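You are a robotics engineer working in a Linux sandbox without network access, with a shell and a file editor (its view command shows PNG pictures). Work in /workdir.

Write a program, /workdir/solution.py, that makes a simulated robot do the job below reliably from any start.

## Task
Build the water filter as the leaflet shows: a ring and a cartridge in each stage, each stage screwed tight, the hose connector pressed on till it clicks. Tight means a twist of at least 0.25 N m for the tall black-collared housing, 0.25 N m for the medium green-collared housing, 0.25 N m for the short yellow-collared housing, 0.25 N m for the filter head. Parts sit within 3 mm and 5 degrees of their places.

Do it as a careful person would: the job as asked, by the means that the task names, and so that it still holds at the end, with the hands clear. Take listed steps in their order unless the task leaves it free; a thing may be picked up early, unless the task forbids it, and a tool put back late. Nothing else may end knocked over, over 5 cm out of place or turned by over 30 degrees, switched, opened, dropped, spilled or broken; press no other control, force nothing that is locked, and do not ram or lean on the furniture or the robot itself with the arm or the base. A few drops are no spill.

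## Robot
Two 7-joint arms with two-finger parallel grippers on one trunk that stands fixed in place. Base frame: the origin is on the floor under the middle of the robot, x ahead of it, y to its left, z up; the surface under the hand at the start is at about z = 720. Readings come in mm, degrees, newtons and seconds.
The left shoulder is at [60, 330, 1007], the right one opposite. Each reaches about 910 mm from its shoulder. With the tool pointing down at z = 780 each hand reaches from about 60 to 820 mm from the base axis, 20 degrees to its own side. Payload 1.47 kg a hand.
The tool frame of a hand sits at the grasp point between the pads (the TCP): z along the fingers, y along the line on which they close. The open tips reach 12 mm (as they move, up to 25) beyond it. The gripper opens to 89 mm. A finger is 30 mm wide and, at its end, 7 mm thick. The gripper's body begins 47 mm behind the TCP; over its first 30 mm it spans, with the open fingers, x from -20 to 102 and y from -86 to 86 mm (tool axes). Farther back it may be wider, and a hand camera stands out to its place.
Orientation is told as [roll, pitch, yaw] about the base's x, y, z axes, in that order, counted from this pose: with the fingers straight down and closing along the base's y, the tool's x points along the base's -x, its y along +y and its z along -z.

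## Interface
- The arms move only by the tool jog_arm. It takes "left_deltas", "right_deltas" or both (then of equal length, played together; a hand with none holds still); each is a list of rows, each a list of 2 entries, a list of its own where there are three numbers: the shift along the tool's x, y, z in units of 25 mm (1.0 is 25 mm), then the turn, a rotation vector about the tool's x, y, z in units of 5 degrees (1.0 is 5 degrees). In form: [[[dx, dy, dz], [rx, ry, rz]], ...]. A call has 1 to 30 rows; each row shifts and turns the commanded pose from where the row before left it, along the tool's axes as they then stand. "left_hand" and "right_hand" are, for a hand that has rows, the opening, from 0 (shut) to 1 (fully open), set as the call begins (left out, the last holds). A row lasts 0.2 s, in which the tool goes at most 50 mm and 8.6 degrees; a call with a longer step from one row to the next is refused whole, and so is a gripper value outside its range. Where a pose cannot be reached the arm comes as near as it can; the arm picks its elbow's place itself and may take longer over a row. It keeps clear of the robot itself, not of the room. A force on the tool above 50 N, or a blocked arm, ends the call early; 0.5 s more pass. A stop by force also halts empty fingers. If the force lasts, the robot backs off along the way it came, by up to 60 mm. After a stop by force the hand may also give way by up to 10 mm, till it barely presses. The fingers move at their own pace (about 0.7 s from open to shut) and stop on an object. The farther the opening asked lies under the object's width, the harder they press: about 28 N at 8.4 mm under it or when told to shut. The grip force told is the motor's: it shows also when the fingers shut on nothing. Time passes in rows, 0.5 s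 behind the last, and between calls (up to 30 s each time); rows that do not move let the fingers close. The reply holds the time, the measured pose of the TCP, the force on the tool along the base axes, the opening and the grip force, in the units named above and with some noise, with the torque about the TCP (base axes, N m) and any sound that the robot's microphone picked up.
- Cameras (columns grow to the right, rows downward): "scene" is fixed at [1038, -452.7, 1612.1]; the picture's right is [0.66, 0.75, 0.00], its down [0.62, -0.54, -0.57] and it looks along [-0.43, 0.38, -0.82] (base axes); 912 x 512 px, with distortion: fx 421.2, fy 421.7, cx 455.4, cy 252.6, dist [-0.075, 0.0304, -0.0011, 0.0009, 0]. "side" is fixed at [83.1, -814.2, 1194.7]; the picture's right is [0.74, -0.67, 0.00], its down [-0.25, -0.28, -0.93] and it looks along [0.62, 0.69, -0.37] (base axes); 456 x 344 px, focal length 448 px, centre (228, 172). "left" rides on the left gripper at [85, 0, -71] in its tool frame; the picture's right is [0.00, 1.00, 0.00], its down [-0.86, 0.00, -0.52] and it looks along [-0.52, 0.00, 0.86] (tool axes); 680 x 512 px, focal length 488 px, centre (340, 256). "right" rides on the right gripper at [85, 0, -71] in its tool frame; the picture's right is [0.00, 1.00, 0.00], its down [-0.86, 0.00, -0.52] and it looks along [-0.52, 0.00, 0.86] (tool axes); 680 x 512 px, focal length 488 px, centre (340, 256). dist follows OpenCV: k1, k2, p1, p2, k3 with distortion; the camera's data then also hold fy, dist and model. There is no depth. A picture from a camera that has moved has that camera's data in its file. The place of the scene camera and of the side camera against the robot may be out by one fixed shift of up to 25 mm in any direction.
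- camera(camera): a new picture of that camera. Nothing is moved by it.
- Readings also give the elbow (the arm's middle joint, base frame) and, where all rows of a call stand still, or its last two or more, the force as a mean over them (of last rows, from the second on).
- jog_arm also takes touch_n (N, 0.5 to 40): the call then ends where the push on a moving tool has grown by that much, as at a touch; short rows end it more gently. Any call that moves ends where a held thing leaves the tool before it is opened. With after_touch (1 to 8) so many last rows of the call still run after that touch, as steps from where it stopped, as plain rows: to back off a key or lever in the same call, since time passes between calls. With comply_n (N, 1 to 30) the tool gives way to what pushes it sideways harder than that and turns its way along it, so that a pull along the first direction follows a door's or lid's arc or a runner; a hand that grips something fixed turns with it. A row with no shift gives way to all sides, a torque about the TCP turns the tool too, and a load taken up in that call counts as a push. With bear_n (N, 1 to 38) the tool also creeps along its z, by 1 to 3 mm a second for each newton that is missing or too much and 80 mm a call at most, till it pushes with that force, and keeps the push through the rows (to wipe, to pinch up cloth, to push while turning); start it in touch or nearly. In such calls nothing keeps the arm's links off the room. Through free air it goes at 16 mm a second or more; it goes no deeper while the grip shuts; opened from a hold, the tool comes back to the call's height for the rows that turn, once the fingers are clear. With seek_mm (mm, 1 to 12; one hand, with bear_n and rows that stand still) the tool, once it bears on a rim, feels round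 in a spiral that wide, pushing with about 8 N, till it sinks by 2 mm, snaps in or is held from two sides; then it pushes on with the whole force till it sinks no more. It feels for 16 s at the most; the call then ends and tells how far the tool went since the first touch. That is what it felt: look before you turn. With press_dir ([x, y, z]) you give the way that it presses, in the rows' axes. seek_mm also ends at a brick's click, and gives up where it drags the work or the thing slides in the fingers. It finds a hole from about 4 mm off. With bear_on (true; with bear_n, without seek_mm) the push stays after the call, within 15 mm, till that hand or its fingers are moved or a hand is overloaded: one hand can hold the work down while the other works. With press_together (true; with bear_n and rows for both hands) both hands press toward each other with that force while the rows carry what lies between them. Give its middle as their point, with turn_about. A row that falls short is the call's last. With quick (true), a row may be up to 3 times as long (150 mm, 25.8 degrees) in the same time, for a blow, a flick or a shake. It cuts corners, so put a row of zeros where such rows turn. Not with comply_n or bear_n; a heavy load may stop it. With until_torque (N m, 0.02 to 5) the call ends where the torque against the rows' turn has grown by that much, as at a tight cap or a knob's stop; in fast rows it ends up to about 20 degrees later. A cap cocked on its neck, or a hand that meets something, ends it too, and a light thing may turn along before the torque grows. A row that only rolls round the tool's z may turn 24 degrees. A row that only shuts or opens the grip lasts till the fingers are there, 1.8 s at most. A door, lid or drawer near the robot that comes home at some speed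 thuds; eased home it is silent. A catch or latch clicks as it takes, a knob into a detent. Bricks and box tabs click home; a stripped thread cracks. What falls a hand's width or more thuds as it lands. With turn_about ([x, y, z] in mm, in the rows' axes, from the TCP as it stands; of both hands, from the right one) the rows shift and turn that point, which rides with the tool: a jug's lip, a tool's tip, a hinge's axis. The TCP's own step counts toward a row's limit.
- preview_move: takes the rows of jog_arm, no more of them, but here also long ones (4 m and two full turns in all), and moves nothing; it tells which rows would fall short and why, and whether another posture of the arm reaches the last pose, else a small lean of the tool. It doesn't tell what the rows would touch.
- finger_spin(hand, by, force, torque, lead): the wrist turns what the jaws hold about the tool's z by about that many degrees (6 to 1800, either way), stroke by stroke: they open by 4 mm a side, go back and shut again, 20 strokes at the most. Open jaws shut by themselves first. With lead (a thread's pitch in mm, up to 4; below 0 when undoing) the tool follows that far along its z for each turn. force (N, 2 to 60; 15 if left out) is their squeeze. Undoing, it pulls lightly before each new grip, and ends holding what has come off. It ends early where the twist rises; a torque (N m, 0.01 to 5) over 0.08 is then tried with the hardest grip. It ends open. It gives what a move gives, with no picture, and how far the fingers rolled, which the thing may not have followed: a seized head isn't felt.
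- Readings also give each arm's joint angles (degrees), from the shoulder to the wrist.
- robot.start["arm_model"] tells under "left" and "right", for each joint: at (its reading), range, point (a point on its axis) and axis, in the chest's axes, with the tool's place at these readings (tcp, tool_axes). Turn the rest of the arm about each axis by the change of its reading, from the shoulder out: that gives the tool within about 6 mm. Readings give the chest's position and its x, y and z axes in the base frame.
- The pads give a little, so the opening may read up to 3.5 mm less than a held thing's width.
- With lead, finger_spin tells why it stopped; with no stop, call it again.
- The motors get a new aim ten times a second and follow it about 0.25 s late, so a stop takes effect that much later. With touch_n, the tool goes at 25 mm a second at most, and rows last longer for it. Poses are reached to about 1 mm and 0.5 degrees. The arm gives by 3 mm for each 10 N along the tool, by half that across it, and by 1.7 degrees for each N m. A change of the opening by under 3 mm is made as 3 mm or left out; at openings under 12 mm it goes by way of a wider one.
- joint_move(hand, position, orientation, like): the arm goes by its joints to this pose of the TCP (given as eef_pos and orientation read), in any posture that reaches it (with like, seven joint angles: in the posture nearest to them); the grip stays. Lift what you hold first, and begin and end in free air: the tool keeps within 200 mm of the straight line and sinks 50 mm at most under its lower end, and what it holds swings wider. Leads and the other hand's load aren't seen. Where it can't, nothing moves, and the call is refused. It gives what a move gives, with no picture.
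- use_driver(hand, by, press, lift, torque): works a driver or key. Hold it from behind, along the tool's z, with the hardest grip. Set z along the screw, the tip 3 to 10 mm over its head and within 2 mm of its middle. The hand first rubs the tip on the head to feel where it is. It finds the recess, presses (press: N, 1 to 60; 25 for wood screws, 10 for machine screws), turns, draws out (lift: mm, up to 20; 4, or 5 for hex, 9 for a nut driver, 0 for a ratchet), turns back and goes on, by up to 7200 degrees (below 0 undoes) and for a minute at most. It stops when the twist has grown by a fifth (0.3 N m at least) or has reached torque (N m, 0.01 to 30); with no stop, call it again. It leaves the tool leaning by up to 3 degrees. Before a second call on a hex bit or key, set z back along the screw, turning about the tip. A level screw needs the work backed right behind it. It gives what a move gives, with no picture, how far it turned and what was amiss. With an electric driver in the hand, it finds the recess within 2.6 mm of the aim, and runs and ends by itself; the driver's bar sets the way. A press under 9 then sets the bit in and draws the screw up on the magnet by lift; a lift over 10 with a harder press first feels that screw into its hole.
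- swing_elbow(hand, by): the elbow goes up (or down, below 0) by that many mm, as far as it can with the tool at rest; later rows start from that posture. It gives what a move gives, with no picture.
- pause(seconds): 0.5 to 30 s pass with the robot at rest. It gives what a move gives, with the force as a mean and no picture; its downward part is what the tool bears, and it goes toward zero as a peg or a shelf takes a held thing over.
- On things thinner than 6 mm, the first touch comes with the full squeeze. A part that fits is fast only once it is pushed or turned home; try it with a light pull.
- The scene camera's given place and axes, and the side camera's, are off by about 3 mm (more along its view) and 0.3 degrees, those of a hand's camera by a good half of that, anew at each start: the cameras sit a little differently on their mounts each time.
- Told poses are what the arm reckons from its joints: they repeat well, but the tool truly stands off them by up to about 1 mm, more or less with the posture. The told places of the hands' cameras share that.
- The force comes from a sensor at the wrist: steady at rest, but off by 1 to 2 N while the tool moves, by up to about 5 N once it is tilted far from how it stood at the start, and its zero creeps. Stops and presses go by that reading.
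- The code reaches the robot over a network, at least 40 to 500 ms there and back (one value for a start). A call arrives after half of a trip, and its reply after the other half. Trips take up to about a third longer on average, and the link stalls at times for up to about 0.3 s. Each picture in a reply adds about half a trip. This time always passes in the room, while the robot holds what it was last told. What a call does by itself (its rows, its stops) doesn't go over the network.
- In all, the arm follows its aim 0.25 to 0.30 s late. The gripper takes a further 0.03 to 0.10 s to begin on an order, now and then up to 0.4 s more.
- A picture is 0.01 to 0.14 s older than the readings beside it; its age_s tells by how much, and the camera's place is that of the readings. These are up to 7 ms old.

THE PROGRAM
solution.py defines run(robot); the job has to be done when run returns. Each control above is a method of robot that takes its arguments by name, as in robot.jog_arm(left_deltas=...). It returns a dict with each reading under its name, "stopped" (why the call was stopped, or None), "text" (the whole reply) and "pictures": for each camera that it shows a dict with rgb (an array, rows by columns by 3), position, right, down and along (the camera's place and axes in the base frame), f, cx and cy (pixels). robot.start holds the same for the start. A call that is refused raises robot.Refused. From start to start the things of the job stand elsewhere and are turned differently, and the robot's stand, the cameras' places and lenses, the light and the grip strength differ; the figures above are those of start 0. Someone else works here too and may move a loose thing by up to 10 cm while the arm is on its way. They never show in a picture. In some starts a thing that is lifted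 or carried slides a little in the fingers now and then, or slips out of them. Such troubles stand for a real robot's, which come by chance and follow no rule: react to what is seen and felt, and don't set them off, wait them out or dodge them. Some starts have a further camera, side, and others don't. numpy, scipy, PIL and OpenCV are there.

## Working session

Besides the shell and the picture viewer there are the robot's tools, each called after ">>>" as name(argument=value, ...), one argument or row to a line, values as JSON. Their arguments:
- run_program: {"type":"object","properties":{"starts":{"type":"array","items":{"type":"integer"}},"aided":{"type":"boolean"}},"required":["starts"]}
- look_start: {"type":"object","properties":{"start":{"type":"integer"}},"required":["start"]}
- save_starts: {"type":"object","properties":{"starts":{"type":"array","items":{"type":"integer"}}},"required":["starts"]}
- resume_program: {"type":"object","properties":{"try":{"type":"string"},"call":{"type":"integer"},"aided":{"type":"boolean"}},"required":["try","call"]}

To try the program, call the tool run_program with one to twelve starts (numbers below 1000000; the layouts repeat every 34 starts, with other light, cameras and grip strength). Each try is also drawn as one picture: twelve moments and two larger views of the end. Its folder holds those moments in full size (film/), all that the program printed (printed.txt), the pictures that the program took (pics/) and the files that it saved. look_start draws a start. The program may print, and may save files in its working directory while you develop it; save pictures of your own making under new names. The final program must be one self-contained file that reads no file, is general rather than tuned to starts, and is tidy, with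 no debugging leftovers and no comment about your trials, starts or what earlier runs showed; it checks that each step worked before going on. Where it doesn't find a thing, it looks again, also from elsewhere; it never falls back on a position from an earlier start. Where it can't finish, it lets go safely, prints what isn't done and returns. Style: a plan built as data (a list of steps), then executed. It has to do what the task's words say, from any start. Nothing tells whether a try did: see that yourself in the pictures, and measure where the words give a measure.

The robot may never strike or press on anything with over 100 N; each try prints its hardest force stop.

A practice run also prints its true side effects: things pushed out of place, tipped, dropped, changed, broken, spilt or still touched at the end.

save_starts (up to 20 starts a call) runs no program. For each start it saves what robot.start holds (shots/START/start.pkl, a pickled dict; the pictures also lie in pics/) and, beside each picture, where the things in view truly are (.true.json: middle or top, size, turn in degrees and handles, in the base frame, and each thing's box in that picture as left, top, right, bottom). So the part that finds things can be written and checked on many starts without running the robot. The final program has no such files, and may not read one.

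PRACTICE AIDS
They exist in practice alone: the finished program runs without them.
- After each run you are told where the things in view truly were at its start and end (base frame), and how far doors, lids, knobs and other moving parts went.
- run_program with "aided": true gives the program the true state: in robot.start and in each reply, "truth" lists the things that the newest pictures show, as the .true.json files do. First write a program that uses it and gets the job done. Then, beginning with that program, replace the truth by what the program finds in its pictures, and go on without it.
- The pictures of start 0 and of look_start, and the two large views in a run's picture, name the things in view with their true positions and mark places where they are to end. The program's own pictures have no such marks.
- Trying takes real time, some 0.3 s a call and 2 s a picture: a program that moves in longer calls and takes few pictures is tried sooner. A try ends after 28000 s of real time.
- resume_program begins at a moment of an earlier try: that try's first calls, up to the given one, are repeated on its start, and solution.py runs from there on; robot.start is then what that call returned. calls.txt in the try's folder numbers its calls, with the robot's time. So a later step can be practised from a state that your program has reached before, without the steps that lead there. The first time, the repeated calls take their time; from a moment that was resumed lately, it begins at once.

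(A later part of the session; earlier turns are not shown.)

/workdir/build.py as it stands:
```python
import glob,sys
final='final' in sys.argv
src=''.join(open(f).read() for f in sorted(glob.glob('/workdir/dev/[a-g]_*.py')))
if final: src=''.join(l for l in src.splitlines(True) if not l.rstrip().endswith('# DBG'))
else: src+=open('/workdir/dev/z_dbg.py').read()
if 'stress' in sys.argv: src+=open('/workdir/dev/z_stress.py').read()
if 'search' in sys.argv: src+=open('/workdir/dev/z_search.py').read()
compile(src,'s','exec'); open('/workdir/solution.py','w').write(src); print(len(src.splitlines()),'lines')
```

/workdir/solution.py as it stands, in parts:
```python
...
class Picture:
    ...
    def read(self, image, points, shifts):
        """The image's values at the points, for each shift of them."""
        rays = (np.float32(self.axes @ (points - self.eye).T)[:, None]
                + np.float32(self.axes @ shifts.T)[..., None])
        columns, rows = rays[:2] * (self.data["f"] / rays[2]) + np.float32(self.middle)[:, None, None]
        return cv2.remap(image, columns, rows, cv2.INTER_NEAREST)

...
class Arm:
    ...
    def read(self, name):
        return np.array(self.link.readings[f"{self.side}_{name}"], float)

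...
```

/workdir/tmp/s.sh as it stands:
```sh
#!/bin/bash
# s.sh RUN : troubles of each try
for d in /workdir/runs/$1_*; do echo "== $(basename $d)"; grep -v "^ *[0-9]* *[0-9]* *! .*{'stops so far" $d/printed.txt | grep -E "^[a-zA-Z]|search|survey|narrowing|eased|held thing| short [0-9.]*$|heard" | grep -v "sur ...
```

>>> run_program(
  starts=[101,102,103,104,105,106,107,108,109,110,111,112],
  aided=true,
)

```text
start 101: the program ran to its end; ended at 1494 s after 807 calls; force stops 0; side effects: none; picture: runs/030_start101/film.png
truly, at the start (base frame, mm): filter foot middle [642.0, 128.0, 752.0], turned -101.0 degrees; sealing ring middle [564.0, -100.0, 739.0], turned -90.0 degrees; carbon cartridge middle [689.0, -23.0, 753.0], turned -98.0 degrees; sealing ring middle [564.0, -178.0, 739.0], turned -90.0 degrees; zeolite cartridge middle [628.0, -9.0, 749.0], turned -24.0 degrees; sealing ring middle [642.0, -100.0, 739.0], turned -90.0 degrees; felt cartridge middle [560.0, -25.0, 745.0], turned -90.0 degrees; sealing ring middle [642.0, -178.0, 739.0], turned -90.0 degrees; mesh cartridge middle [708.0, -100.0, 739.0], turned -90.0 degrees; tall black-collared housing middle [677.0, 379.0, 751.0], turned -160.0 degrees; medium green-collared housing middle [669.0, 266.0, 753.0], turned -5.0 degrees; short yellow-collared housing middle [569.0, 394.0, 749.0], turned -15.0 degrees; filter head middle [582.0, 280.0, 747.0], turned -90.0 degrees; hose connector middle [808.0, -211.0, 733.0], turned 178.0 degrees; green housing tray middle [634.0, 326.0, 728.0], turned -90.0 degrees; cartridge board middle [630.0, -105.0, 728.0], turned -90.0 degrees
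truly, at the end (base frame, mm): filter foot middle [402.0, 77.0, 752.0], turned -102.0 degrees; sealing ring middle [401.0, 77.0, 774.0], turned 74.0 degrees; carbon cartridge middle [401.0, 77.0, 801.0], turned -79.0 degrees; sealing ring middle [401.0, 76.0, 831.0], turned -62.0 degrees; zeolite cartridge middle [402.0, 77.0, 854.0], turned -19.0 degrees; sealing ring middle [402.0, 76.0, 881.0], turned -70.0 degrees; felt cartridge middle [402.0, 76.0, 900.0], turned -85.0 degrees; sealing ring middle [401.0, 77.0, 922.0], turned -60.0 degrees; mesh cartridge middle [402.0, 77.0, 935.0], turned -85.0 degrees; tall black-collared housing middle [402.0, 77.0, 809.0], turned -122.0 degrees; medium green-collared housing middle [402.0, 77.0, 862.0], turned -58.0 degrees; short yellow-collared housing middle [402.0, 77.0, 908.0], turned -79.0 degrees; filter head middle [402.0, 77.0, 947.0], turned -139.0 degrees; hose connector middle [402.0, 77.0, 976.0], turned -76.0 degrees; blue t-shirt middle [463.0, -406.0, 765.0], its own corners (two of the hem, then the upper outer ends) [[563.0, -450.0, 722.0], [530.0, -431.0, 721.0], [560.0, -366.0, 750.0], [560.0, -381.0, 724.0]], the middle of its top edge [405.0, -384.0, 798.0], 12% lying open; green housing tray middle [634.0, 326.0, 728.0], turned -90.0 degrees

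start 102: the program ran to its end; ended at 1712 s after 807 calls; force stops 0; side effects: none; picture: runs/030_start102/film.png
truly, at the start (base frame, mm): filter foot middle [666.0, 36.0, 752.0], turned -85.0 degrees; sealing ring middle [562.0, -196.0, 739.0], turned -91.0 degrees; carbon cartridge middle [700.0, -125.0, 753.0], turned -91.0 degrees; sealing ring middle [560.0, -274.0, 739.0], turned -91.0 degrees; zeolite cartridge middle [626.0, -109.0, 749.0], turned -110.0 degrees; sealing ring middle [640.0, -198.0, 739.0], turned -91.0 degrees; felt cartridge middle [560.0, -121.0, 745.0], turned -91.0 degrees; sealing ring middle [638.0, -276.0, 739.0], turned -91.0 degrees; mesh cartridge middle [706.0, -200.0, 739.0], turned -91.0 degrees; tall black-collared housing middle [705.0, 273.0, 751.0], turned 167.0 degrees; medium green-collared housing middle [682.0, 184.0, 753.0], turned -90.0 degrees; short yellow-collared housing middle [574.0, 296.0, 749.0], turned -102.0 degrees; filter head middle [578.0, 184.0, 747.0], turned -90.0 degrees; hose connector middle [794.0, -342.0, 734.0], turned 138.0 degrees; green housing tray middle [630.0, 230.0, 728.0], turned -90.0 degrees; cartridge board middle [627.0, -203.0, 728.0], turned -91.0 degrees
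truly, at the end (base frame, mm): filter foot middle [401.0, 54.0, 752.0], turned -79.0 degrees; sealing ring middle [401.0, 55.0, 774.0], turned 70.0 degrees; carbon cartridge middle [401.0, 54.0, 801.0], turned -65.0 degrees; sealing ring middle [401.0, 53.0, 831.0], turned -62.0 degrees; zeolite cartridge middle [401.0, 54.0, 854.0], turned -97.0 degrees; sealing ring middle [401.0, 55.0, 881.0], turned -66.0 degrees; felt cartridge middle [401.0, 54.0, 900.0], turned -75.0 degrees; sealing ring middle [400.0, 54.0, 922.0], turned -62.0 degrees; mesh cartridge middle [401.0, 54.0, 935.0], turned -88.0 degrees; tall black-collared housing middle [401.0, 54.0, 809.0], turned -125.0 degrees; medium green-collared housing middle [401.0, 54.0, 862.0], turned -137.0 degrees; short yellow-collared housing middle [401.0, 54.0, 908.0], turned -161.0 degrees; filter head middle [401.0, 54.0, 947.0], turned -131.0 degrees; hose connector middle [401.0, 54.0, 976.0], turned 77.0 degrees; blue t-shirt middle [463.0, -506.0, 765.0], its own corners (two of the hem, then the upper outer ends) [[563.0, -550.0, 722.0], [530.0, -531.0, 721.0], [560.0, -466.0, 750.0], [560.0, -481.0, 724.0]], the middle of its top edge [405.0, -484.0, 798.0], 12% lying open; green housing tray middle [630.0, 232.0, 728.0], turned -91.0 degrees

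start 103: the program ran to its end; ended at 1390 s after 810 calls; force stops 0; side effects: none; picture: runs/030_start103/film.png
truly, at the start (base frame, mm): filter foot middle [626.0, 174.0, 752.0], turned -177.0 degrees; sealing ring middle [557.0, -58.0, 739.0], turned -94.0 degrees; carbon cartridge middle [698.0, 7.0, 753.0], turned -94.0 degrees; sealing ring middle [552.0, -136.0, 739.0], turned -94.0 degrees; zeolite cartridge middle [628.0, 12.0, 749.0], turned -94.0 degrees; sealing ring middle [635.0, -64.0, 739.0], turned -94.0 degrees; felt cartridge middle [558.0, 17.0, 745.0], turned -94.0 degrees; sealing ring middle [629.0, -142.0, 739.0], turned -94.0 degrees; mesh cartridge middle [701.0, -69.0, 739.0], turned -94.0 degrees; tall black-collared housing middle [679.0, 436.0, 757.0], turned -89.0 degrees; medium green-collared housing middle [681.0, 344.0, 753.0], turned -89.0 degrees; short yellow-collared housing middle [605.0, 440.0, 749.0], turned 73.0 degrees; filter head middle [591.0, 351.0, 747.0], turned -169.0 degrees; hose connector middle [697.0, -172.0, 743.0], turned -79.0 degrees; cartridge board middle [623.0, -68.0, 728.0], turned -94.0 degrees; blue t-shirt middle [464.0, -356.0, 765.0], its own corners (two of the hem, then the upper outer ends) [[563.0, -400.0, 722.0], [530.0, -381.0, 721.0], [560.0, -316.0, 750.0], [561.0, -331.0, 724.0]], the middle of its top edge [405.0, -334.0, 798.0], 12% lying open
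truly, at the end (base frame, mm): filter foot middle [386.0, 75.0, 752.0], turned -163.0 degrees; sealing ring middle [387.0, 76.0, 774.0], turned -84.0 degrees; carbon cartridge middle [386.0, 74.0, 801.0], turned -53.0 degrees; sealing ring middle [386.0, 75.0, 831.0], turned -83.0 degrees; zeolite cartridge middle [387.0, 75.0, 854.0], turned -114.0 degrees; sealing ring middle [387.0, 75.0, 881.0], turned -85.0 degrees; felt cartridge middle [387.0, 75.0, 900.0], turned -105.0 degrees; sealing ring middle [387.0, 75.0, 922.0], turned -82.0 degrees; mesh cartridge middle [386.0, 75.0, 935.0], turned -87.0 degrees; tall black-collared housing middle [386.0, 75.0, 809.0], turned -150.0 degrees; medium green-collared housing middle [386.0, 75.0, 862.0], turned -103.0 degrees; short yellow-collared housing middle [386.0, 75.0, 908.0], turned 58.0 degrees; filter head middle [386.0, 75.0, 947.0], turned 134.0 degrees; hose connector middle [386.0, 75.0, 976.0], turned -8.0 degrees; blue t-shirt middle [464.0, -356.0, 765.0], its own corners (two of the hem, then the upper outer ends) [[563.0, -400.0, 722.0], [530.0, -381.0, 721.0], [560.0, -316.0, 750.0], [561.0, -331.0, 724.0]], the middle of its top edge [405.0, -334.0, 798.0], 12% lying open; green housing tray middle [628.0, 389.0, 728.0], turned -89.0 degrees

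start 104: the program ran to its end; ended at 1371 s after 783 calls; force stops 0; side effects: none; picture: runs/030_start104/film.png
truly, at the start (base frame, mm): filter foot middle [657.0, 18.0, 752.0], turned -96.0 degrees; sealing ring middle [557.0, -206.0, 739.0], turned -87.0 degrees; carbon cartridge middle [690.0, -125.0, 753.0], turned -87.0 degrees; sealing ring middle [561.0, -284.0, 739.0], turned -87.0 degrees; zeolite cartridge middle [644.0, -139.0, 749.0], turned -1.0 degrees; sealing ring middle [635.0, -202.0, 739.0], turned -87.0 degrees; felt cartridge middle [574.0, -117.0, 745.0], turned 31.0 degrees; sealing ring middle [639.0, -280.0, 739.0], turned -87.0 degrees; mesh cartridge middle [708.0, -328.0, 735.0], turned 26.0 degrees; tall black-collared housing middle [682.0, 276.0, 757.0], turned -90.0 degrees; medium green-collared housing middle [694.0, 198.0, 753.0], turned -12.0 degrees; short yellow-collared housing middle [578.0, 276.0, 749.0], turned -90.0 degrees; filter head middle [550.0, 163.0, 747.0], turned -120.0 degrees; hose connector middle [719.0, -196.0, 743.0], turned 82.0 degrees; green housing tray middle [630.0, 230.0, 728.0], turned -90.0 degrees; cartridge board middle [624.0, -208.0, 728.0], turned -87.0 degrees
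truly, at the end (base frame, mm): filter foot middle [388.0, 22.0, 752.0], turned -103.0 degrees; sealing ring middle [388.0, 22.0, 774.0], turned 85.0 degrees; carbon cartridge middle [388.0, 22.0, 801.0], turned -81.0 degrees; sealing ring middle [389.0, 22.0, 831.0], turned -65.0 degrees; zeolite cartridge middle [388.0, 22.0, 854.0], turned 23.0 degrees; sealing ring middle [389.0, 23.0, 881.0], turned -60.0 degrees; felt cartridge middle [388.0, 22.0, 900.0], turned 46.0 degrees; sealing ring middle [388.0, 22.0, 922.0], turned -61.0 degrees; mesh cartridge middle [389.0, 22.0, 935.0], turned 98.0 degrees; tall black-collared housing middle [388.0, 22.0, 809.0], turned -147.0 degrees; medium green-collared housing middle [388.0, 22.0, 862.0], turned -62.0 degrees; short yellow-collared housing middle [388.0, 22.0, 908.0], turned -150.0 degrees; filter head middle [388.0, 22.0, 947.0], turned -165.0 degrees; hose connector middle [389.0, 22.0, 976.0], turned -22.0 degrees; blue t-shirt middle [463.0, -506.0, 765.0], its own corners (two of the hem, then the upper outer ends) [[563.0, -550.0, 722.0], [530.0, -531.0, 721.0], [560.0, -466.0, 750.0], [560.0, -481.0, 724.0]], the middle of its top edge [405.0, -484.0, 798.0], 12% lying open; green housing tray middle [630.0, 230.0, 728.0], turned -90.0 degrees

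start 105: the program ran to its end; ended at 1435 s after 819 calls; force stops 1, the hardest at 50 N; side effects: none; picture: runs/030_start105/film.png
truly, at the start (base frame, mm): filter foot middle [640.0, 120.0, 752.0], turned -99.0 degrees; sealing ring middle [554.0, -91.0, 739.0], turned -92.0 degrees; carbon cartridge middle [693.0, -21.0, 753.0], turned -92.0 degrees; sealing ring middle [551.0, -169.0, 739.0], turned -92.0 degrees; zeolite cartridge middle [623.0, -19.0, 749.0], turned -92.0 degrees; sealing ring middle [632.0, -94.0, 739.0], turned -92.0 degrees; felt cartridge middle [553.0, -16.0, 745.0], turned -92.0 degrees; sealing ring middle [629.0, -172.0, 739.0], turned -92.0 degrees; mesh cartridge middle [713.0, -124.0, 739.0], turned -60.0 degrees; tall black-collared housing middle [671.0, 376.0, 757.0], turned -88.0 degrees; medium green-collared housing middle [660.0, 263.0, 753.0], turned 165.0 degrees; short yellow-collared housing middle [555.0, 354.0, 749.0], turned -15.0 degrees; filter head middle [570.0, 280.0, 747.0], turned -88.0 degrees; hose connector middle [777.0, -253.0, 734.0], turned 156.0 degrees; green housing tray middle [620.0, 328.0, 728.0], turned -88.0 degrees; cartridge board middle [620.0, -99.0, 728.0], turned -92.0 degrees
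truly, at the end (base frame, mm): filter foot middle [393.0, 74.0, 752.0], turned -102.0 degrees; sealing ring middle [393.0, 73.0, 774.0], turned 73.0 degrees; carbon cartridge middle [393.0, 74.0, 801.0], turned -72.0 degrees; sealing ring middle [393.0, 74.0, 831.0], turned -78.0 degrees; zeolite cartridge middle [393.0, 74.0, 854.0], turned -85.0 degrees; sealing ring middle [393.0, 74.0, 881.0], turned -83.0 degrees; felt cartridge middle [393.0, 74.0, 900.0], turned -87.0 degrees; sealing ring middle [393.0, 74.0, 922.0], turned -63.0 degrees; mesh cartridge middle [393.0, 75.0, 935.0], turned -33.0 degrees; tall black-collared housing middle [393.0, 74.0, 809.0], turned -149.0 degrees; medium green-collared housing middle [393.0, 74.0, 862.0], turned 112.0 degrees; short yellow-collared housing middle [393.0, 74.0, 908.0], turned -78.0 degrees; filter head middle [393.0, 74.0, 947.0], turned -136.0 degrees; hose connector middle [393.0, 74.0, 976.0], turned -136.0 degrees; blue t-shirt middle [464.0, -406.0, 765.0], its own corners (two of the hem, then the upper outer ends) [[563.0, -450.0, 722.0], [530.0, -431.0, 721.0], [560.0, -366.0, 750.0], [561.0, -381.0, 724.0]], the middle of its top edge [405.0, -384.0, 798.0], 12% lying open; green housing tray middle [620.0, 328.0, 728.0], turned -88.0 degrees

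start 106: the program ran to its end; ended at 1854 s after 893 calls; force stops 0; side effects: none; picture: runs/030_start106/film.png
truly, at the start (base frame, mm): filter foot middle [702.0, 85.0, 752.0], turned -86.0 degrees; sealing ring middle [614.0, -150.0, 739.0], turned -90.0 degrees; carbon cartridge middle [750.0, -75.0, 753.0], turned -90.0 degrees; sealing ring middle [614.0, -228.0, 739.0], turned -90.0 degrees; zeolite cartridge middle [670.0, -70.0, 749.0], turned 141.0 degrees; sealing ring middle [692.0, -150.0, 739.0], turned -90.0 degrees; felt cartridge middle [610.0, -75.0, 745.0], turned -90.0 degrees; sealing ring middle [692.0, -228.0, 739.0], turned -90.0 degrees; mesh cartridge middle [771.0, -166.0, 739.0], turned -18.0 degrees; tall black-collared housing middle [687.0, 330.0, 751.0], turned 98.0 degrees; medium green-collared housing middle [737.0, 224.0, 753.0], turned -156.0 degrees; short yellow-collared housing middle [601.0, 321.0, 749.0], turned 37.0 degrees; filter head middle [628.0, 234.0, 747.0], turned -90.0 degrees; hose connector middle [779.0, -359.0, 734.0], turned 103.0 degrees; cartridge board middle [680.0, -155.0, 728.0], turned -90.0 degrees; blue t-shirt middle [513.0, -456.0, 765.0], its own corners (two of the hem, then the upper outer ends) [[613.0, -500.0, 722.0], [580.0, -481.0, 721.0], [610.0, -416.0, 750.0], [610.0, -431.0, 724.0]], the middle of its top edge [455.0, -434.0, 798.0], 12% lying open
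truly, at the end (base frame, mm): filter foot middle [443.0, 75.0, 752.0], turned -78.0 degrees; sealing ring middle [443.0, 75.0, 774.0], turned 75.0 degrees; carbon cartridge middle [443.0, 75.0, 801.0], turned -14.0 degrees; sealing ring middle [443.0, 75.0, 831.0], turned -66.0 degrees; zeolite cartridge middle [443.0, 75.0, 854.0], turned 152.0 degrees; sealing ring middle [443.0, 75.0, 881.0], turned -83.0 degrees; felt cartridge middle [443.0, 75.0, 900.0], turned -81.0 degrees; sealing ring middle [443.0, 74.0, 922.0], turned -64.0 degrees; mesh cartridge middle [444.0, 75.0, 935.0], turned 3.0 degrees; tall black-collared housing middle [443.0, 75.0, 809.0], turned -154.0 degrees; medium green-collared housing middle [443.0, 75.0, 862.0], turned 152.0 degrees; short yellow-collared housing middle [443.0, 75.0, 908.0], turned -24.0 degrees; filter head middle [443.0, 75.0, 947.0], turned -136.0 degrees; hose connector middle [443.0, 75.0, 976.0], turned -36.0 degrees; blue t-shirt middle [513.0, -456.0, 765.0], its own corners (two of the hem, then the upper outer ends) [[613.0, -500.0, 722.0], [580.0, -481.0, 721.0], [610.0, -416.0, 750.0], [610.0, -431.0, 724.0]], the middle of its top edge [455.0, -434.0, 798.0], 12% lying open; green housing tray middle [680.0, 280.0, 728.0], turned -90.0 degrees

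start 107: the program ran to its end; ended at 2141 s after 1015 calls; force stops 1, the hardest at 54 N; side effects: none; picture: runs/030_start107/film.png
truly, at the start (base frame, mm): filter foot middle [656.0, 168.0, 752.0], turned -79.0 degrees; sealing ring middle [564.0, -50.0, 739.0], turned -90.0 degrees; carbon cartridge middle [700.0, 25.0, 753.0], turned -90.0 degrees; sealing ring middle [564.0, -128.0, 739.0], turned -90.0 degrees; zeolite cartridge middle [630.0, 25.0, 749.0], turned -90.0 degrees; sealing ring middle [642.0, -50.0, 739.0], turned -90.0 degrees; felt cartridge middle [560.0, 25.0, 745.0], turned -90.0 degrees; sealing ring middle [642.0, -128.0, 739.0], turned -90.0 degrees; mesh cartridge middle [732.0, -180.0, 735.0], turned 149.0 degrees; tall black-collared housing middle [692.0, 439.0, 751.0], turned 6.0 degrees; medium green-collared housing middle [685.0, 330.0, 753.0], turned 99.0 degrees; short yellow-collared housing middle [571.0, 431.0, 749.0], turned -91.0 degrees; filter head middle [587.0, 320.0, 747.0], turned -57.0 degrees; hose connector middle [732.0, -122.0, 743.0], turned 116.0 degrees; cartridge board middle [630.0, -55.0, 728.0], turned -90.0 degrees; green housing tray middle [622.0, 384.0, 728.0], turned -91.0 degrees
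truly, at the end (base frame, mm): filter foot middle [383.0, 78.0, 752.0], turned -81.0 degrees; sealing ring middle [384.0, 78.0, 774.0], turned -89.0 degrees; carbon cartridge middle [383.0, 78.0, 801.0], turned -34.0 degrees; sealing ring middle [384.0, 78.0, 831.0], turned -69.0 degrees; zeolite cartridge middle [383.0, 78.0, 854.0], turned -111.0 degrees; sealing ring middle [382.0, 78.0, 881.0], turned -98.0 degrees; felt cartridge middle [383.0, 77.0, 900.0], turned -105.0 degrees; sealing ring middle [383.0, 78.0, 922.0], turned -83.0 degrees; mesh cartridge middle [383.0, 78.0, 935.0], turned -129.0 degrees; tall black-collared housing middle [383.0, 78.0, 809.0], turned 44.0 degrees; medium green-collared housing middle [383.0, 78.0, 862.0], turned 83.0 degrees; short yellow-collared housing middle [383.0, 78.0, 908.0], turned -109.0 degrees; filter head middle [383.0, 78.0, 947.0], turned -117.0 degrees; hose connector middle [383.0, 78.0, 976.0], turned -74.0 degrees; blue t-shirt middle [463.0, -356.0, 765.0], its own corners (two of the hem, then the upper outer ends) [[563.0, -400.0, 722.0], [530.0, -381.0, 721.0], [560.0, -316.0, 750.0], [560.0, -331.0, 724.0]], the middle of its top edge [405.0, -334.0, 798.0], 12% lying open; green housing tray middle [622.0, 384.0, 728.0], turned -91.0 degrees

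start 108: the program ran to its end; ended at 1603 s after 771 calls; force stops 1, the hardest at 50 N; side effects: none; picture: runs/030_start108/film.png
truly, at the start (base frame, mm): filter foot middle [653.0, -44.0, 752.0], turned -92.0 degrees; sealing ring middle [564.0, -250.0, 739.0], turned -90.0 degrees; carbon cartridge middle [691.0, -168.0, 753.0], turned 158.0 degrees; sealing ring middle [564.0, -328.0, 739.0], turned -90.0 degrees; zeolite cartridge middle [630.0, -175.0, 749.0], turned -90.0 degrees; sealing ring middle [642.0, -250.0, 739.0], turned -90.0 degrees; felt cartridge middle [560.0, -175.0, 745.0], turned -90.0 degrees; sealing ring middle [642.0, -328.0, 739.0], turned -90.0 degrees; mesh cartridge middle [703.0, -278.0, 739.0], turned 8.0 degrees; tall black-collared housing middle [667.0, 222.0, 757.0], turned -86.0 degrees; medium green-collared housing middle [674.0, 130.0, 753.0], turned -86.0 degrees; short yellow-collared housing middle [595.0, 184.0, 749.0], turned 9.0 degrees; filter head middle [547.0, 99.0, 747.0], turned -56.0 degrees; hose connector middle [708.0, -328.0, 752.0], turned -90.0 degrees; cartridge board middle [630.0, -255.0, 728.0], turned -90.0 degrees; green housing tray middle [619.0, 172.0, 728.0], turned -86.0 degrees
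truly, at the end (base frame, mm): filter foot middle [383.0, -25.0, 752.0], turned -104.0 degrees; sealing ring middle [383.0, -26.0, 774.0], turned -62.0 degrees; carbon cartridge middle [383.0, -26.0, 801.0], turned -179.0 degrees; sealing ring middle [383.0, -25.0, 831.0], turned -68.0 degrees; zeolite cartridge middle [382.0, -24.0, 854.0], turned -70.0 degrees; sealing ring middle [383.0, -24.0, 881.0], turned -69.0 degrees; felt cartridge middle [382.0, -25.0, 900.0], turned -71.0 degrees; sealing ring middle [383.0, -25.0, 922.0], turned -67.0 degrees; mesh cartridge middle [383.0, -25.0, 935.0], turned 29.0 degrees; tall black-collared housing middle [383.0, -25.0, 809.0], turned -138.0 degrees; medium green-collared housing middle [383.0, -25.0, 862.0], turned -140.0 degrees; short yellow-collared housing middle [383.0, -25.0, 908.0], turned -45.0 degrees; filter head middle [383.0, -25.0, 947.0], turned -94.0 degrees; hose connector middle [383.0, -25.0, 976.0], turned -38.0 degrees; blue t-shirt middle [463.0, -556.0, 765.0], its own corners (two of the hem, then the upper outer ends) [[563.0, -600.0, 722.0], [530.0, -581.0, 721.0], [560.0, -516.0, 750.0], [560.0, -531.0, 724.0]], the middle of its top edge [405.0, -534.0, 798.0], 12% lying open; cartridge board middle [632.0, -254.0, 728.0], turned -89.0 degrees

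start 109: the program ran to its end; ended at 1481 s after 851 calls; force stops 0; side effects: none; picture: runs/030_start109/film.png
truly, at the start (base frame, mm): filter foot middle [691.0, 107.0, 752.0], turned -98.0 degrees; sealing ring middle [614.0, -100.0, 739.0], turned -90.0 degrees; carbon cartridge middle [750.0, -25.0, 753.0], turned -90.0 degrees; sealing ring middle [614.0, -178.0, 739.0], turned -90.0 degrees; zeolite cartridge middle [676.0, -7.0, 749.0], turned 73.0 degrees; sealing ring middle [692.0, -100.0, 739.0], turned -90.0 degrees; felt cartridge middle [610.0, -25.0, 745.0], turned -90.0 degrees; sealing ring middle [692.0, -178.0, 739.0], turned -90.0 degrees; mesh cartridge middle [784.0, -151.0, 739.0], turned 81.0 degrees; tall black-collared housing middle [716.0, 370.0, 757.0], turned -89.0 degrees; medium green-collared housing middle [717.0, 278.0, 753.0], turned -89.0 degrees; short yellow-collared housing middle [612.0, 369.0, 749.0], turned -89.0 degrees; filter head middle [613.0, 277.0, 747.0], turned -89.0 degrees; hose connector middle [758.0, -206.0, 743.0], turned 105.0 degrees; blue t-shirt middle [513.0, -406.0, 765.0], its own corners (two of the hem, then the upper outer ends) [[613.0, -450.0, 722.0], [580.0, -431.0, 721.0], [610.0, -366.0, 750.0], [610.0, -381.0, 724.0]], the middle of its top edge [455.0, -384.0, 798.0], 12% lying open
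truly, at the end (base frame, mm): filter foot middle [456.0, 78.0, 752.0], turned -102.0 degrees; sealing ring middle [456.0, 78.0, 774.0], turned 70.0 degrees; carbon cartridge middle [456.0, 77.0, 801.0], turned 17.0 degrees; sealing ring middle [456.0, 77.0, 831.0], turned -63.0 degrees; zeolite cartridge middle [456.0, 77.0, 854.0], turned 85.0 degrees; sealing ring middle [456.0, 78.0, 881.0], turned -83.0 degrees; felt cartridge middle [456.0, 78.0, 900.0], turned -92.0 degrees; sealing ring middle [456.0, 78.0, 922.0], turned 12.0 degrees; mesh cartridge middle [456.0, 77.0, 935.0], turned 83.0 degrees; tall black-collared housing middle [456.0, 78.0, 809.0], turned -144.0 degrees; medium green-collared housing middle [456.0, 78.0, 862.0], turned -139.0 degrees; short yellow-collared housing middle [456.0, 78.0, 908.0], turned -150.0 degrees; filter head middle [456.0, 78.0, 947.0], turned -132.0 degrees; hose connector middle [456.0, 78.0, 976.0], turned -19.0 degrees; blue t-shirt middle [513.0, -406.0, 765.0], its own corners (two of the hem, then the upper outer ends) [[613.0, -450.0, 722.0], [580.0, -431.0, 721.0], [610.0, -366.0, 750.0], [610.0, -381.0, 724.0]], the middle of its top edge [455.0, -384.0, 798.0], 12% lying open; green housing tray middle [665.0, 323.0, 728.0], turned -89.0 degrees

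start 110: the program ran to its end; ended at 1501 s after 814 calls; force stops 0; side effects: none; picture: runs/030_start110/film.png
truly, at the start (base frame, mm): filter foot middle [661.0, 179.0, 752.0], turned 10.0 degrees; sealing ring middle [614.0, -50.0, 739.0], turned -90.0 degrees; carbon cartridge middle [750.0, 25.0, 753.0], turned -90.0 degrees; sealing ring middle [614.0, -128.0, 739.0], turned -90.0 degrees; zeolite cartridge middle [680.0, 25.0, 749.0], turned -90.0 degrees; sealing ring middle [692.0, -50.0, 739.0], turned -90.0 degrees; felt cartridge middle [628.0, 31.0, 745.0], turned -11.0 degrees; sealing ring middle [692.0, -128.0, 739.0], turned -90.0 degrees; mesh cartridge middle [758.0, -50.0, 739.0], turned -90.0 degrees; tall black-collared housing middle [719.0, 431.0, 757.0], turned -88.0 degrees; medium green-collared housing middle [723.0, 339.0, 753.0], turned -88.0 degrees; short yellow-collared housing middle [606.0, 449.0, 749.0], turned 56.0 degrees; filter head middle [626.0, 312.0, 747.0], turned 60.0 degrees; hose connector middle [797.0, -109.0, 739.0], turned -49.0 degrees; blue t-shirt middle [514.0, -356.0, 765.0], its own corners (two of the hem, then the upper outer ends) [[613.0, -400.0, 722.0], [580.0, -381.0, 721.0], [610.0, -316.0, 750.0], [611.0, -331.0, 724.0]], the middle of its top edge [455.0, -334.0, 798.0], 12% lying open; green housing tray middle [669.0, 383.0, 728.0], turned -88.0 degrees
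truly, at the end (base frame, mm): filter foot middle [439.0, 78.0, 752.0], turned 15.0 degrees; sealing ring middle [440.0, 79.0, 774.0], turned -89.0 degrees; carbon cartridge middle [439.0, 79.0, 801.0], turned -94.0 degrees; sealing ring middle [439.0, 78.0, 831.0], turned -73.0 degrees; zeolite cartridge middle [440.0, 79.0, 854.0], turned -142.0 degrees; sealing ring middle [440.0, 78.0, 881.0], turned -74.0 degrees; felt cartridge middle [440.0, 78.0, 900.0], turned -31.0 degrees; sealing ring middle [440.0, 79.0, 922.0], turned -79.0 degrees; mesh cartridge middle [439.0, 78.0, 935.0], turned -87.0 degrees; tall black-collared housing middle [439.0, 78.0, 809.0], turned -146.0 degrees; medium green-collared housing middle [439.0, 78.0, 862.0], turned -109.0 degrees; short yellow-collared housing middle [439.0, 78.0, 908.0], turned 35.0 degrees; filter head middle [439.0, 78.0, 947.0], turned 16.0 degrees; blue t-shirt middle [514.0, -356.0, 765.0], its own corners (two of the hem, then the upper outer ends) [[613.0, -400.0, 722.0], [580.0, -381.0, 721.0], [610.0, -316.0, 750.0], [611.0, -331.0, 724.0]], the middle of its top edge [455.0, -334.0, 798.0], 12% lying open; green housing tray middle [669.0, 383.0, 728.0], turned -88.0 degrees

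start 111: the program ran to its end; ended at 1435 s after 789 calls; force stops 0; side effects: none; picture: runs/030_start111/film.png
truly, at the start (base frame, mm): filter foot middle [694.0, -39.0, 752.0], turned -92.0 degrees; sealing ring middle [614.0, -250.0, 739.0], turned -90.0 degrees; carbon cartridge middle [750.0, -175.0, 753.0], turned -90.0 degrees; sealing ring middle [614.0, -328.0, 739.0], turned -90.0 degrees; zeolite cartridge middle [680.0, -175.0, 749.0], turned -90.0 degrees; sealing ring middle [692.0, -250.0, 739.0], turned -90.0 degrees; felt cartridge middle [610.0, -175.0, 745.0], turned -90.0 degrees; sealing ring middle [692.0, -328.0, 739.0], turned -90.0 degrees; mesh cartridge middle [758.0, -250.0, 739.0], turned -90.0 degrees; tall black-collared housing middle [710.0, 219.0, 757.0], turned -93.0 degrees; medium green-collared housing middle [706.0, 127.0, 753.0], turned -93.0 degrees; short yellow-collared housing middle [606.0, 223.0, 749.0], turned -93.0 degrees; filter head middle [606.0, 150.0, 747.0], turned -105.0 degrees; hose connector middle [833.0, -391.0, 734.0], turned 163.0 degrees; green housing tray middle [656.0, 175.0, 728.0], turned -93.0 degrees; cartridge board middle [680.0, -255.0, 728.0], turned -90.0 degrees
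truly, at the end (base frame, mm): filter foot middle [449.0, -29.0, 752.0], turned -103.0 degrees; sealing ring middle [449.0, -29.0, 774.0], turned -65.0 degrees; carbon cartridge middle [449.0, -29.0, 801.0], turned -72.0 degrees; sealing ring middle [449.0, -29.0, 831.0], turned -76.0 degrees; zeolite cartridge middle [449.0, -29.0, 854.0], turned -77.0 degrees; sealing ring middle [449.0, -29.0, 881.0], turned -76.0 degrees; felt cartridge middle [449.0, -29.0, 900.0], turned -76.0 degrees; sealing ring middle [449.0, -28.0, 922.0], turned -73.0 degrees; mesh cartridge middle [450.0, -29.0, 935.0], turned -99.0 degrees; tall black-collared housing middle [449.0, -29.0, 809.0], turned -149.0 degrees; medium green-collared housing middle [449.0, -29.0, 862.0], turned -143.0 degrees; short yellow-collared housing middle [449.0, -29.0, 908.0], turned -154.0 degrees; filter head middle [449.0, -29.0, 947.0], turned -150.0 degrees; hose connector middle [449.0, -29.0, 976.0], turned -168.0 degrees; blue t-shirt middle [513.0, -556.0, 765.0], its own corners (two of the hem, then the upper outer ends) [[613.0, -600.0, 722.0], [580.0, -581.0, 721.0], [610.0, -516.0, 750.0], [610.0, -531.0, 724.0]], the middle of its top edge [455.0, -534.0, 798.0], 12% lying open

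start 112: the program ran to its end; ended at 1368 s after 805 calls; force stops 0; side effects: none; picture: runs/030_start112/film.png
truly, at the start (base frame, mm): filter foot middle [719.0, 15.0, 752.0], turned -95.0 degrees; sealing ring middle [614.0, -200.0, 739.0], turned -90.0 degrees; carbon cartridge middle [750.0, -125.0, 753.0], turned -90.0 degrees; sealing ring middle [614.0, -278.0, 739.0], turned -90.0 degrees; zeolite cartridge middle [695.0, -123.0, 749.0], turned -99.0 degrees; sealing ring middle [692.0, -200.0, 739.0], turned -90.0 degrees; felt cartridge middle [633.0, -118.0, 745.0], turned 68.0 degrees; sealing ring middle [692.0, -278.0, 739.0], turned -90.0 degrees; mesh cartridge middle [774.0, -229.0, 739.0], turned -11.0 degrees; tall black-collared housing middle [717.0, 272.0, 757.0], turned -92.0 degrees; medium green-collared housing middle [696.0, 158.0, 753.0], turned 134.0 degrees; short yellow-collared housing middle [613.0, 275.0, 749.0], turned -92.0 degrees; filter head middle [611.0, 183.0, 747.0], turned -92.0 degrees; hose connector middle [777.0, -292.0, 743.0], turned 43.0 degrees; green housing tray middle [664.0, 227.0, 728.0], turned -92.0 degrees; cartridge board middle [680.0, -205.0, 728.0], turned -90.0 degrees
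truly, at the end (base frame, mm): filter foot middle [455.0, 17.0, 752.0], turned -102.0 degrees; sealing ring middle [456.0, 17.0, 774.0], turned 63.0 degrees; carbon cartridge middle [455.0, 17.0, 801.0], turned -50.0 degrees; sealing ring middle [455.0, 16.0, 831.0], turned -69.0 degrees; zeolite cartridge middle [455.0, 17.0, 854.0], turned -81.0 degrees; sealing ring middle [455.0, 18.0, 881.0], turned -70.0 degrees; felt cartridge middle [455.0, 17.0, 900.0], turned 75.0 degrees; sealing ring middle [456.0, 17.0, 922.0], turned -67.0 degrees; mesh cartridge middle [455.0, 17.0, 935.0], turned 7.0 degrees; tall black-collared housing middle [455.0, 17.0, 809.0], turned -144.0 degrees; medium green-collared housing middle [455.0, 17.0, 862.0], turned 89.0 degrees; short yellow-collared housing middle [455.0, 17.0, 908.0], turned -147.0 degrees; filter head middle [455.0, 17.0, 947.0], turned -131.0 degrees; hose connector middle [455.0, 17.0, 976.0], turned -15.0 degrees; blue t-shirt middle [513.0, -506.0, 765.0], its own corners (two of the hem, then the upper outer ends) [[613.0, -550.0, 722.0], [580.0, -531.0, 721.0], [610.0, -466.0, 750.0], [610.0, -481.0, 724.0]], the middle of its top edge [455.0, -484.0, 798.0], 12% lying open
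```

```bash
cd /workdir && bash tmp/s.sh 030 190; grep -A60 "STEP press" runs/030_start110/printed.txt | head -90 | cut -c1-210
```

```text
== 030_start101
The filter is built.
== 030_start102
 468 1008   eased -0.1
The filter is built.
== 030_start103
 168  325   eased -0.2
The filter is built.
== 030_start104
The filter is built.
== 030_start105
  35   94   search foot [586 120 754] t0 s0.79 err[-1.3  1.   2.3] T0
The filter is built.
== 030_start106
 874 1818   eased 9.4
The filter is built.
== 030_start107
 944 2003    ! jog_arm {'stopped': 'stopped in row 6 (right hand): the held thing left the tool; the commanded pose is now the measured one', 'heard': 'thud', 'stops so far': '1, the hardest
press connector: the right arm was stopped: stopped in row 6 (right hand): the held thing left the tool; the commanded pose is now the measured one
 950 2012   search conn [460 -66 734] t90 s0.79 err[ 0.4 -0.6  0.5] T90
The filter is built.
== 030_start108
 179  388   search tall [676 193 759] t1 s0.91 err[-0.4 -0.4  1.7] T0
 484 1010   eased -0.0
The filter is built.
== 030_start109
lay ring: the ring has slipped out of the fingers
 588 1022   search ring [528  61 732] t23 s0.32 err[ 0.9 -0.2  0.4] T157
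 614 1068 survey 1 of 1 ring [528  61 732] t23 s0.38 err[ 1.4 -0.   0.1] T157
The filter is built.
== 030_start110
 192  375   search tall [661 414 758] t1 s0.72 err[ 0.7 -2.4  0.6] T0
The filter is built.
== 030_start111
 707 1300   narrowing, short 2.6
The filter is built.
== 030_start112
 623 1064   eased -0.3
The filter is built.
 750 1388 STEP press connector
 751 1392   park [-0.7 -0.7  0.3  0.4  0.4  0.2  0. ]
 755 1399   seen conn [ 799 -109  739] t77 s0.85 err[ 1.1 -0.   0.1] T77 0.76 0.76 moved 2.8
 755 1399   grasp right side cost 3.7 lean 20 w 25 
 760 1406   last conn [ 799 -109  739] t77 s0.79 err[0.8 0.2 0.1] T77 moved 0.4
 763 1413   grip w 26.9 of 25.0 short -0.1 [-0.3 -0.4  1.5]
 765 1415   hold conn [ 799 -109  767] t76 s0.75 err[ 0.7 -0.   0.6] T76 exp conn [ 799 -109  766] t77 s0.85 err[0.8 0.2 0.3] T76 d [-0.2 -0.1 -0.4] ang 0.9
 765 1415   set down at [503.9 -69.6 743. ] [0. 0. 1.] lean 59
 767 1419   hold conn [503 -70 769] t0 s0.78 err[ 0.2  0.2 -0.3] T1 exp conn [503 -70 769] t0 s0.75 err[ 0.4  0.3 -0.3] T1 d [ 0.1 -0.2  0.1] ang 0.2
 772 1429   lower [-0.1 -0.2 -0.2] F [-0.9 -1.4  1.5]
 778 1438   seen conn [505 -70 743] t0 s0.89 err[0.8 0.4 0. ] T0 0.82 0.77 moved 0.9
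 778 1438   grasp right top cost 0.0 lean 0 w 14 
 781 1443   last conn [505 -69 743] t0 s0.79 err[0.6 0.6 0. ] T0 moved 0.2
 784 1450   grip w 14.1 of 14.0 short -0.3 [ 0.3 -0.8  1.4]
 786 1452   hold conn [505 -69 770] t0 s0.63 err[ 0.7  0.6 -0.7] T0 exp conn [505 -69 771] t0 s0.89 err[ 0.6  0.7 -0.3] T0 d [-0.1 -0.1  0.4] ang 0.7
 788 1456   hold conn [ 477   67 1008] t0 s0.64 err[ 1.3  0.2 -0.7] T1 exp conn [ 477   67 1009] t0 s0.63 err[ 1.   0.2 -0.4] T1 d [-0.3  0.   0.3] ang 0.1
 788 1456   track 0.87 [1.  1.2] head [440  78 947] t0 s0.00 err[0.8 0.4 0. ] T0
 795 1468   lower [-0.1  0.4  9.9] F [-0.1 -0.9  1.2]
 796 1470     press 9.9 [-1.1 -1.3  4.8] 
 797 1472     press 7.1 [-0.7 -1.3  4.9] 
 798 1474     press 5.2 [-0.8 -1.1  5.9] 
 799 1475     press 4.3 [-0.1 -1.5  9.7] 
 800 1477     press 4.0 [-0.9 -1.4 12.6] 
 801 1479     press 3.3 [-1.6 -2.3 15.8] 
 802 1480    ! jog_arm {'heard': 'snap'}
 802 1480     press -0.8 [ 0.3 -1.1 14.8] snap
 813 1495   seen conn [440  78 976] t2 s0.86 err[ 0.7  0.4 -0.1] T1 0.75 0.79 moved 0.2
 813 1495   track 0.83 [-0.3 -0.3] head [439  78 947] t0 s0.00 err[0.5 0.1 0. ] T0
 813 1495   seat off [ 0.2  0.3 -0.1]
 813 1495   track 0.81 [-0.4  0.4] conn [439  79 976] t0 s0.00 err[0.1 0.6 0. ] T1
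 814 1500   park [-4.3 -0.7  3.5 -0.   1.7  0.4 -1.7]
The filter is built.
                                                                                                                                                                                                                  
```

View /workdir/runs/030_start110/film.png

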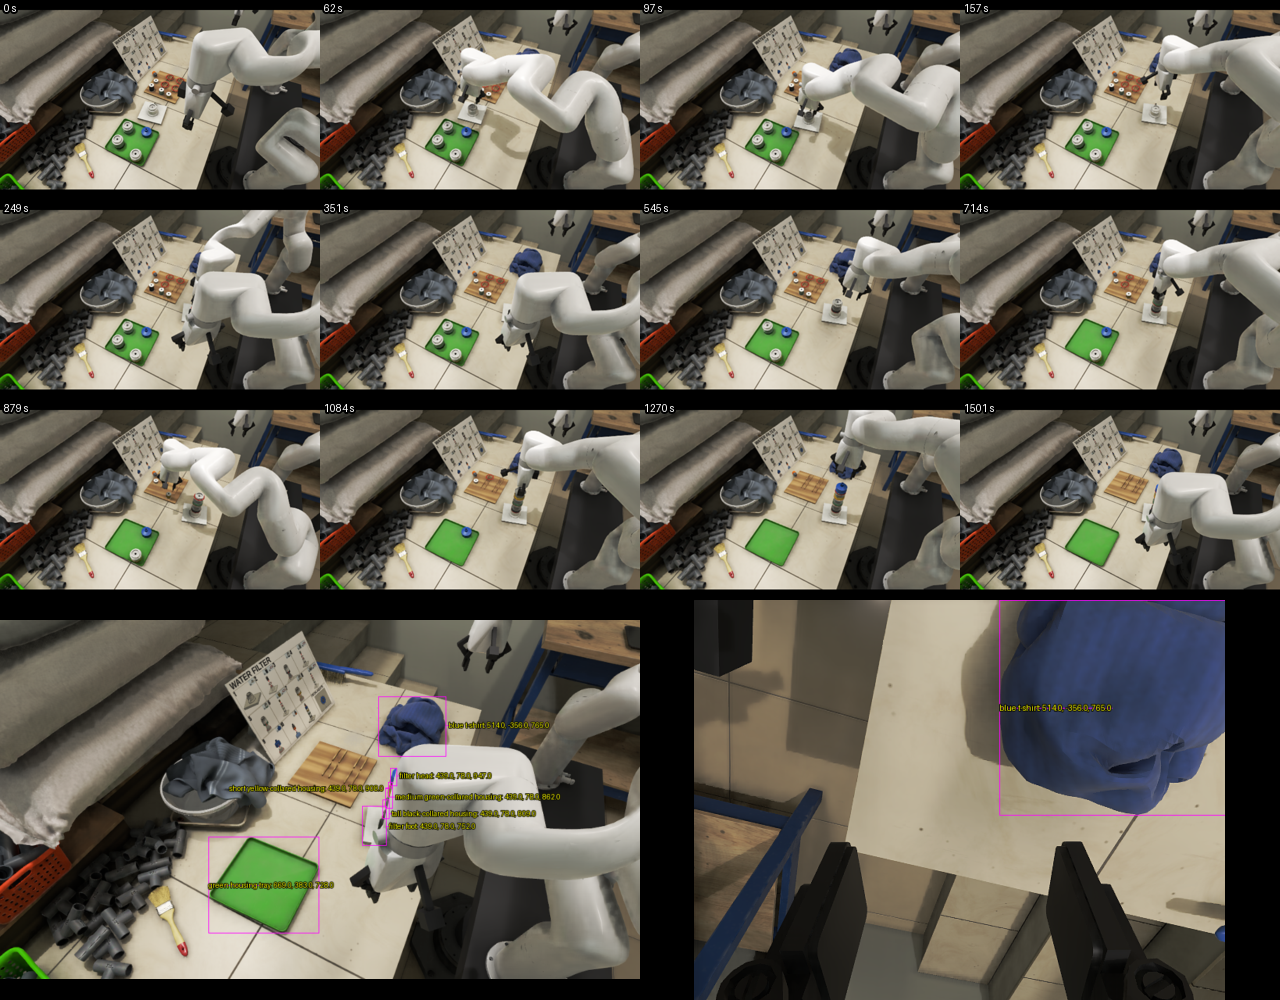

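```bash
cd /workdir && python3 build.py final && cat > tmp/lint.py <<'EOF'
import ast,re,collections
src=open('/workdir/solution.py').read(); tree=ast.parse(src)
loads=collections.Counter()
for n in ast.walk(tree):
    if isinstance(n,ast.Name) and isinstance(n.ctx,ast.Load): loads[n.id]+=1
    if isinstance(n,ast.Attribute) and isinstance(n.ctx,ast.Load): loads[n.attr]+=1
for n in ast.walk(tree):
    if isinstance(n,(ast.FunctionDef,ast.ClassDef)) and not loads[n.name] and not n.name.startswith('__'): print('unused def',n.name)
    if isinstance(n,(ast.Import,ast.ImportFrom)):
        for a in n.names:
            if not loads[a.asname or a.name]: print('unused import',a.name)
    if isinstance(n,ast.Attribute) and isinstance(n.ctx,ast.Store) and not loads[n.attr]: print('unused attr',n.attr)
    if isinstance(n,ast.FunctionDef):
        l={m.id for m in ast.walk(n) if isinstance(m,ast.Name) and isinstance(m.ctx,ast.Load)}
        for m in ast.walk(n):
            if isinstance(m,ast.Name) and isinstance(m.ctx,ast.Store) and m.id not in l and m.id!='_': print('unused local',n.name,m.id)
        for a in n.args.args:
            if a.arg not in l and a.arg!='self': print('unused arg',n.name,a.arg)
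for n in tree.body:
    if isinstance(n,ast.Assign):
        for m in ast.walk(n):
            if isinstance(m,ast.Name) and isinstance(m.ctx,ast.Store) and not loads[m.id]: print('unused const',m.id)
import builtins
defined={m.id for m in ast.walk(tree) if isinstance(m,ast.Name) and isinstance(m.ctx,ast.Store)}|{n.name for n in ast.walk(tree) if isinstance(n,(ast.FunctionDef,ast.ClassDef,ast.ExceptHandler))}|{a.arg for a in ast.walk(tree) if isinstance(a,ast.arg)}|{(a.asname or a.name) for n in ast.walk(tree) if isinstance(n,(ast.Import,ast.ImportFrom)) for a in n.names}|set(dir(builtins))
print('undefined',{m.id for m in ast.walk(tree) if isinstance(m,ast.Name)}-defined)
L=src.splitlines()
print('>110:',[(i+1,len(l)) for i,l in enumerate(L) if len(l)>110]); print('>100:',sum(len(l)>100 for l in L))
print('3 blank',[src[:m.start()].count('\n') for m in re.finditer(r'\n\n\n\n',src)], 'trail',[i for i,l in enumerate(L) if l!=l.rstrip()])
print([ (i+1,l) for i,l in enumerate(L) if l.startswith('# ---') and (L[i-1] or L[i-2])])
print(re.findall(r'(?i).*(?:dbg|debug|truth|trial\b|open\().*',src))
EOF
python3 tmp/lint.py; python3 -c "
from scipy.optimize import linear_sum_assignment as l
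print(l([[],[]]))
print(l([]))" 2>&1 | tail -2; head -40 tmp/mock.py
```

```text
1897 lines
unused def run
undefined set()
>110: [(524, 114), (600, 113), (606, 114), (1089, 113), (1111, 114), (1138, 112), (1170, 116), (1358, 111), (1555, 113), (1612, 120), (1613, 113), (1752, 114)]
>100: 70
3 blank [] trail []
[(16, '# ---------------------------------------------------------------- geometry'), (1564, '# ---------------------------------------------------------------- building')]
[]
ValueError: expected a matrix (2-D array), got a 1 array
(array([], dtype=int64), array([], dtype=int64))
"""kinematic stand-in: checks logic, row limits, reach, clearance. usage: mock.py S..."""
import sys,glob,json,pickle,time,io,contextlib,traceback,numpy as np
src=''.join(open(f).read() for f in sorted(glob.glob('/workdir/dev/[a-g]_*.py')))+open('/workdir/dev/z_dbg.py').read()
exec(compile(src,'SRC','exec'),globals())
def tpart(t):
    sh=NAMES[t['name']]; a=turn(UP,t['yaw'])@turn([1,0,0],t['tilt'])@UP; c=np.array(t['centre'],float)
    if t['tilt']==0: c[2]=t['foot_top_z'][0]+sh.height/2
    return Part(sh,c-a*sh.height/2,a,0.8)
class Mock:
    class Refused(Exception): pass
    def __init__(m,s):
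        m.start=S=pickle.load(open(f'/workdir/shots/{s}/start.pkl','rb')); T={}
        for f in glob.glob(f'/workdir/shots/{s}/pics/*.true.json'):
            j=json.load(open(f)); j=j if isinstance(j,list) else j['things']
            for t in j:
                if t['name'] in NAMES: T[t['name'],tuple(t['centre'])]=t
        m.parts=[tpart(t) for t in T.values()]; m.r={k:v for k,v in S.items() if k!='pictures'}; m.r.update(stopped=None,text='')
        m.ch={h:Chain(S,h) for h in('left','right')}; m.pose={}; m.turned=0; m.calls=0; m.notes=[]; m.z0=None
    def put(m,h,pos,rot,j):
        m.pose[h]=pos,rot; m.r[h+'_eef_pos']=pos.copy(); m.r[h+'_orientation']=Rotation.from_matrix(rot@FINGERS_DOWN).as_euler('xyz',degrees=True); m.r[h+'_joint angles']=j
    def joint_move(m,hand,position,orientation,like):
        m.put(hand,np.array(position),Rotation.from_euler('xyz',orientation,degrees=True).as_matrix()@FINGERS_DOWN,np.array(like)); m.r['time_s']+=4; return dict(m.r)
    def camera(m,camera):
        m.r['time_s']+=.5; return {'pictures':{camera:dict(m.start['pictures'][camera])}}
    def jog_arm(m,**k):
        h='left' if 'left_deltas' in k else 'right'; rows=np.array(k[h+'_deltas'],float); assert 1<=len(rows)<=30,len(rows)
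        b=DBG['b']; m.r['stopped']=None; fr=sys._getframe(); names=[]
        while fr: names.append(fr.f_code.co_name); fr=fr.f_back
        scr='screw' in names
        if h+'_hand' in k:
            w=k[h+'_hand']*89
            if "pinch" in names and w<m.r[h+'_width']: w+=10
            if scr and w==0: w=b.room.stack[-1].shape.hold[1]; m.z0=m.pose[h][0][2]
            else: m.z0=None
            m.r[h+'_width']=w
        pos,rot=m.pose[h]; j=m.r[h+'_joint angles']
        if not scr: m.turned=0
        for sh,tw in rows:
            assert length(sh)<=2.0001,sh; pure=length(tw[:2])<1e-6
            assert length(tw)*5<=(24 if pure else 8.6),tw
```

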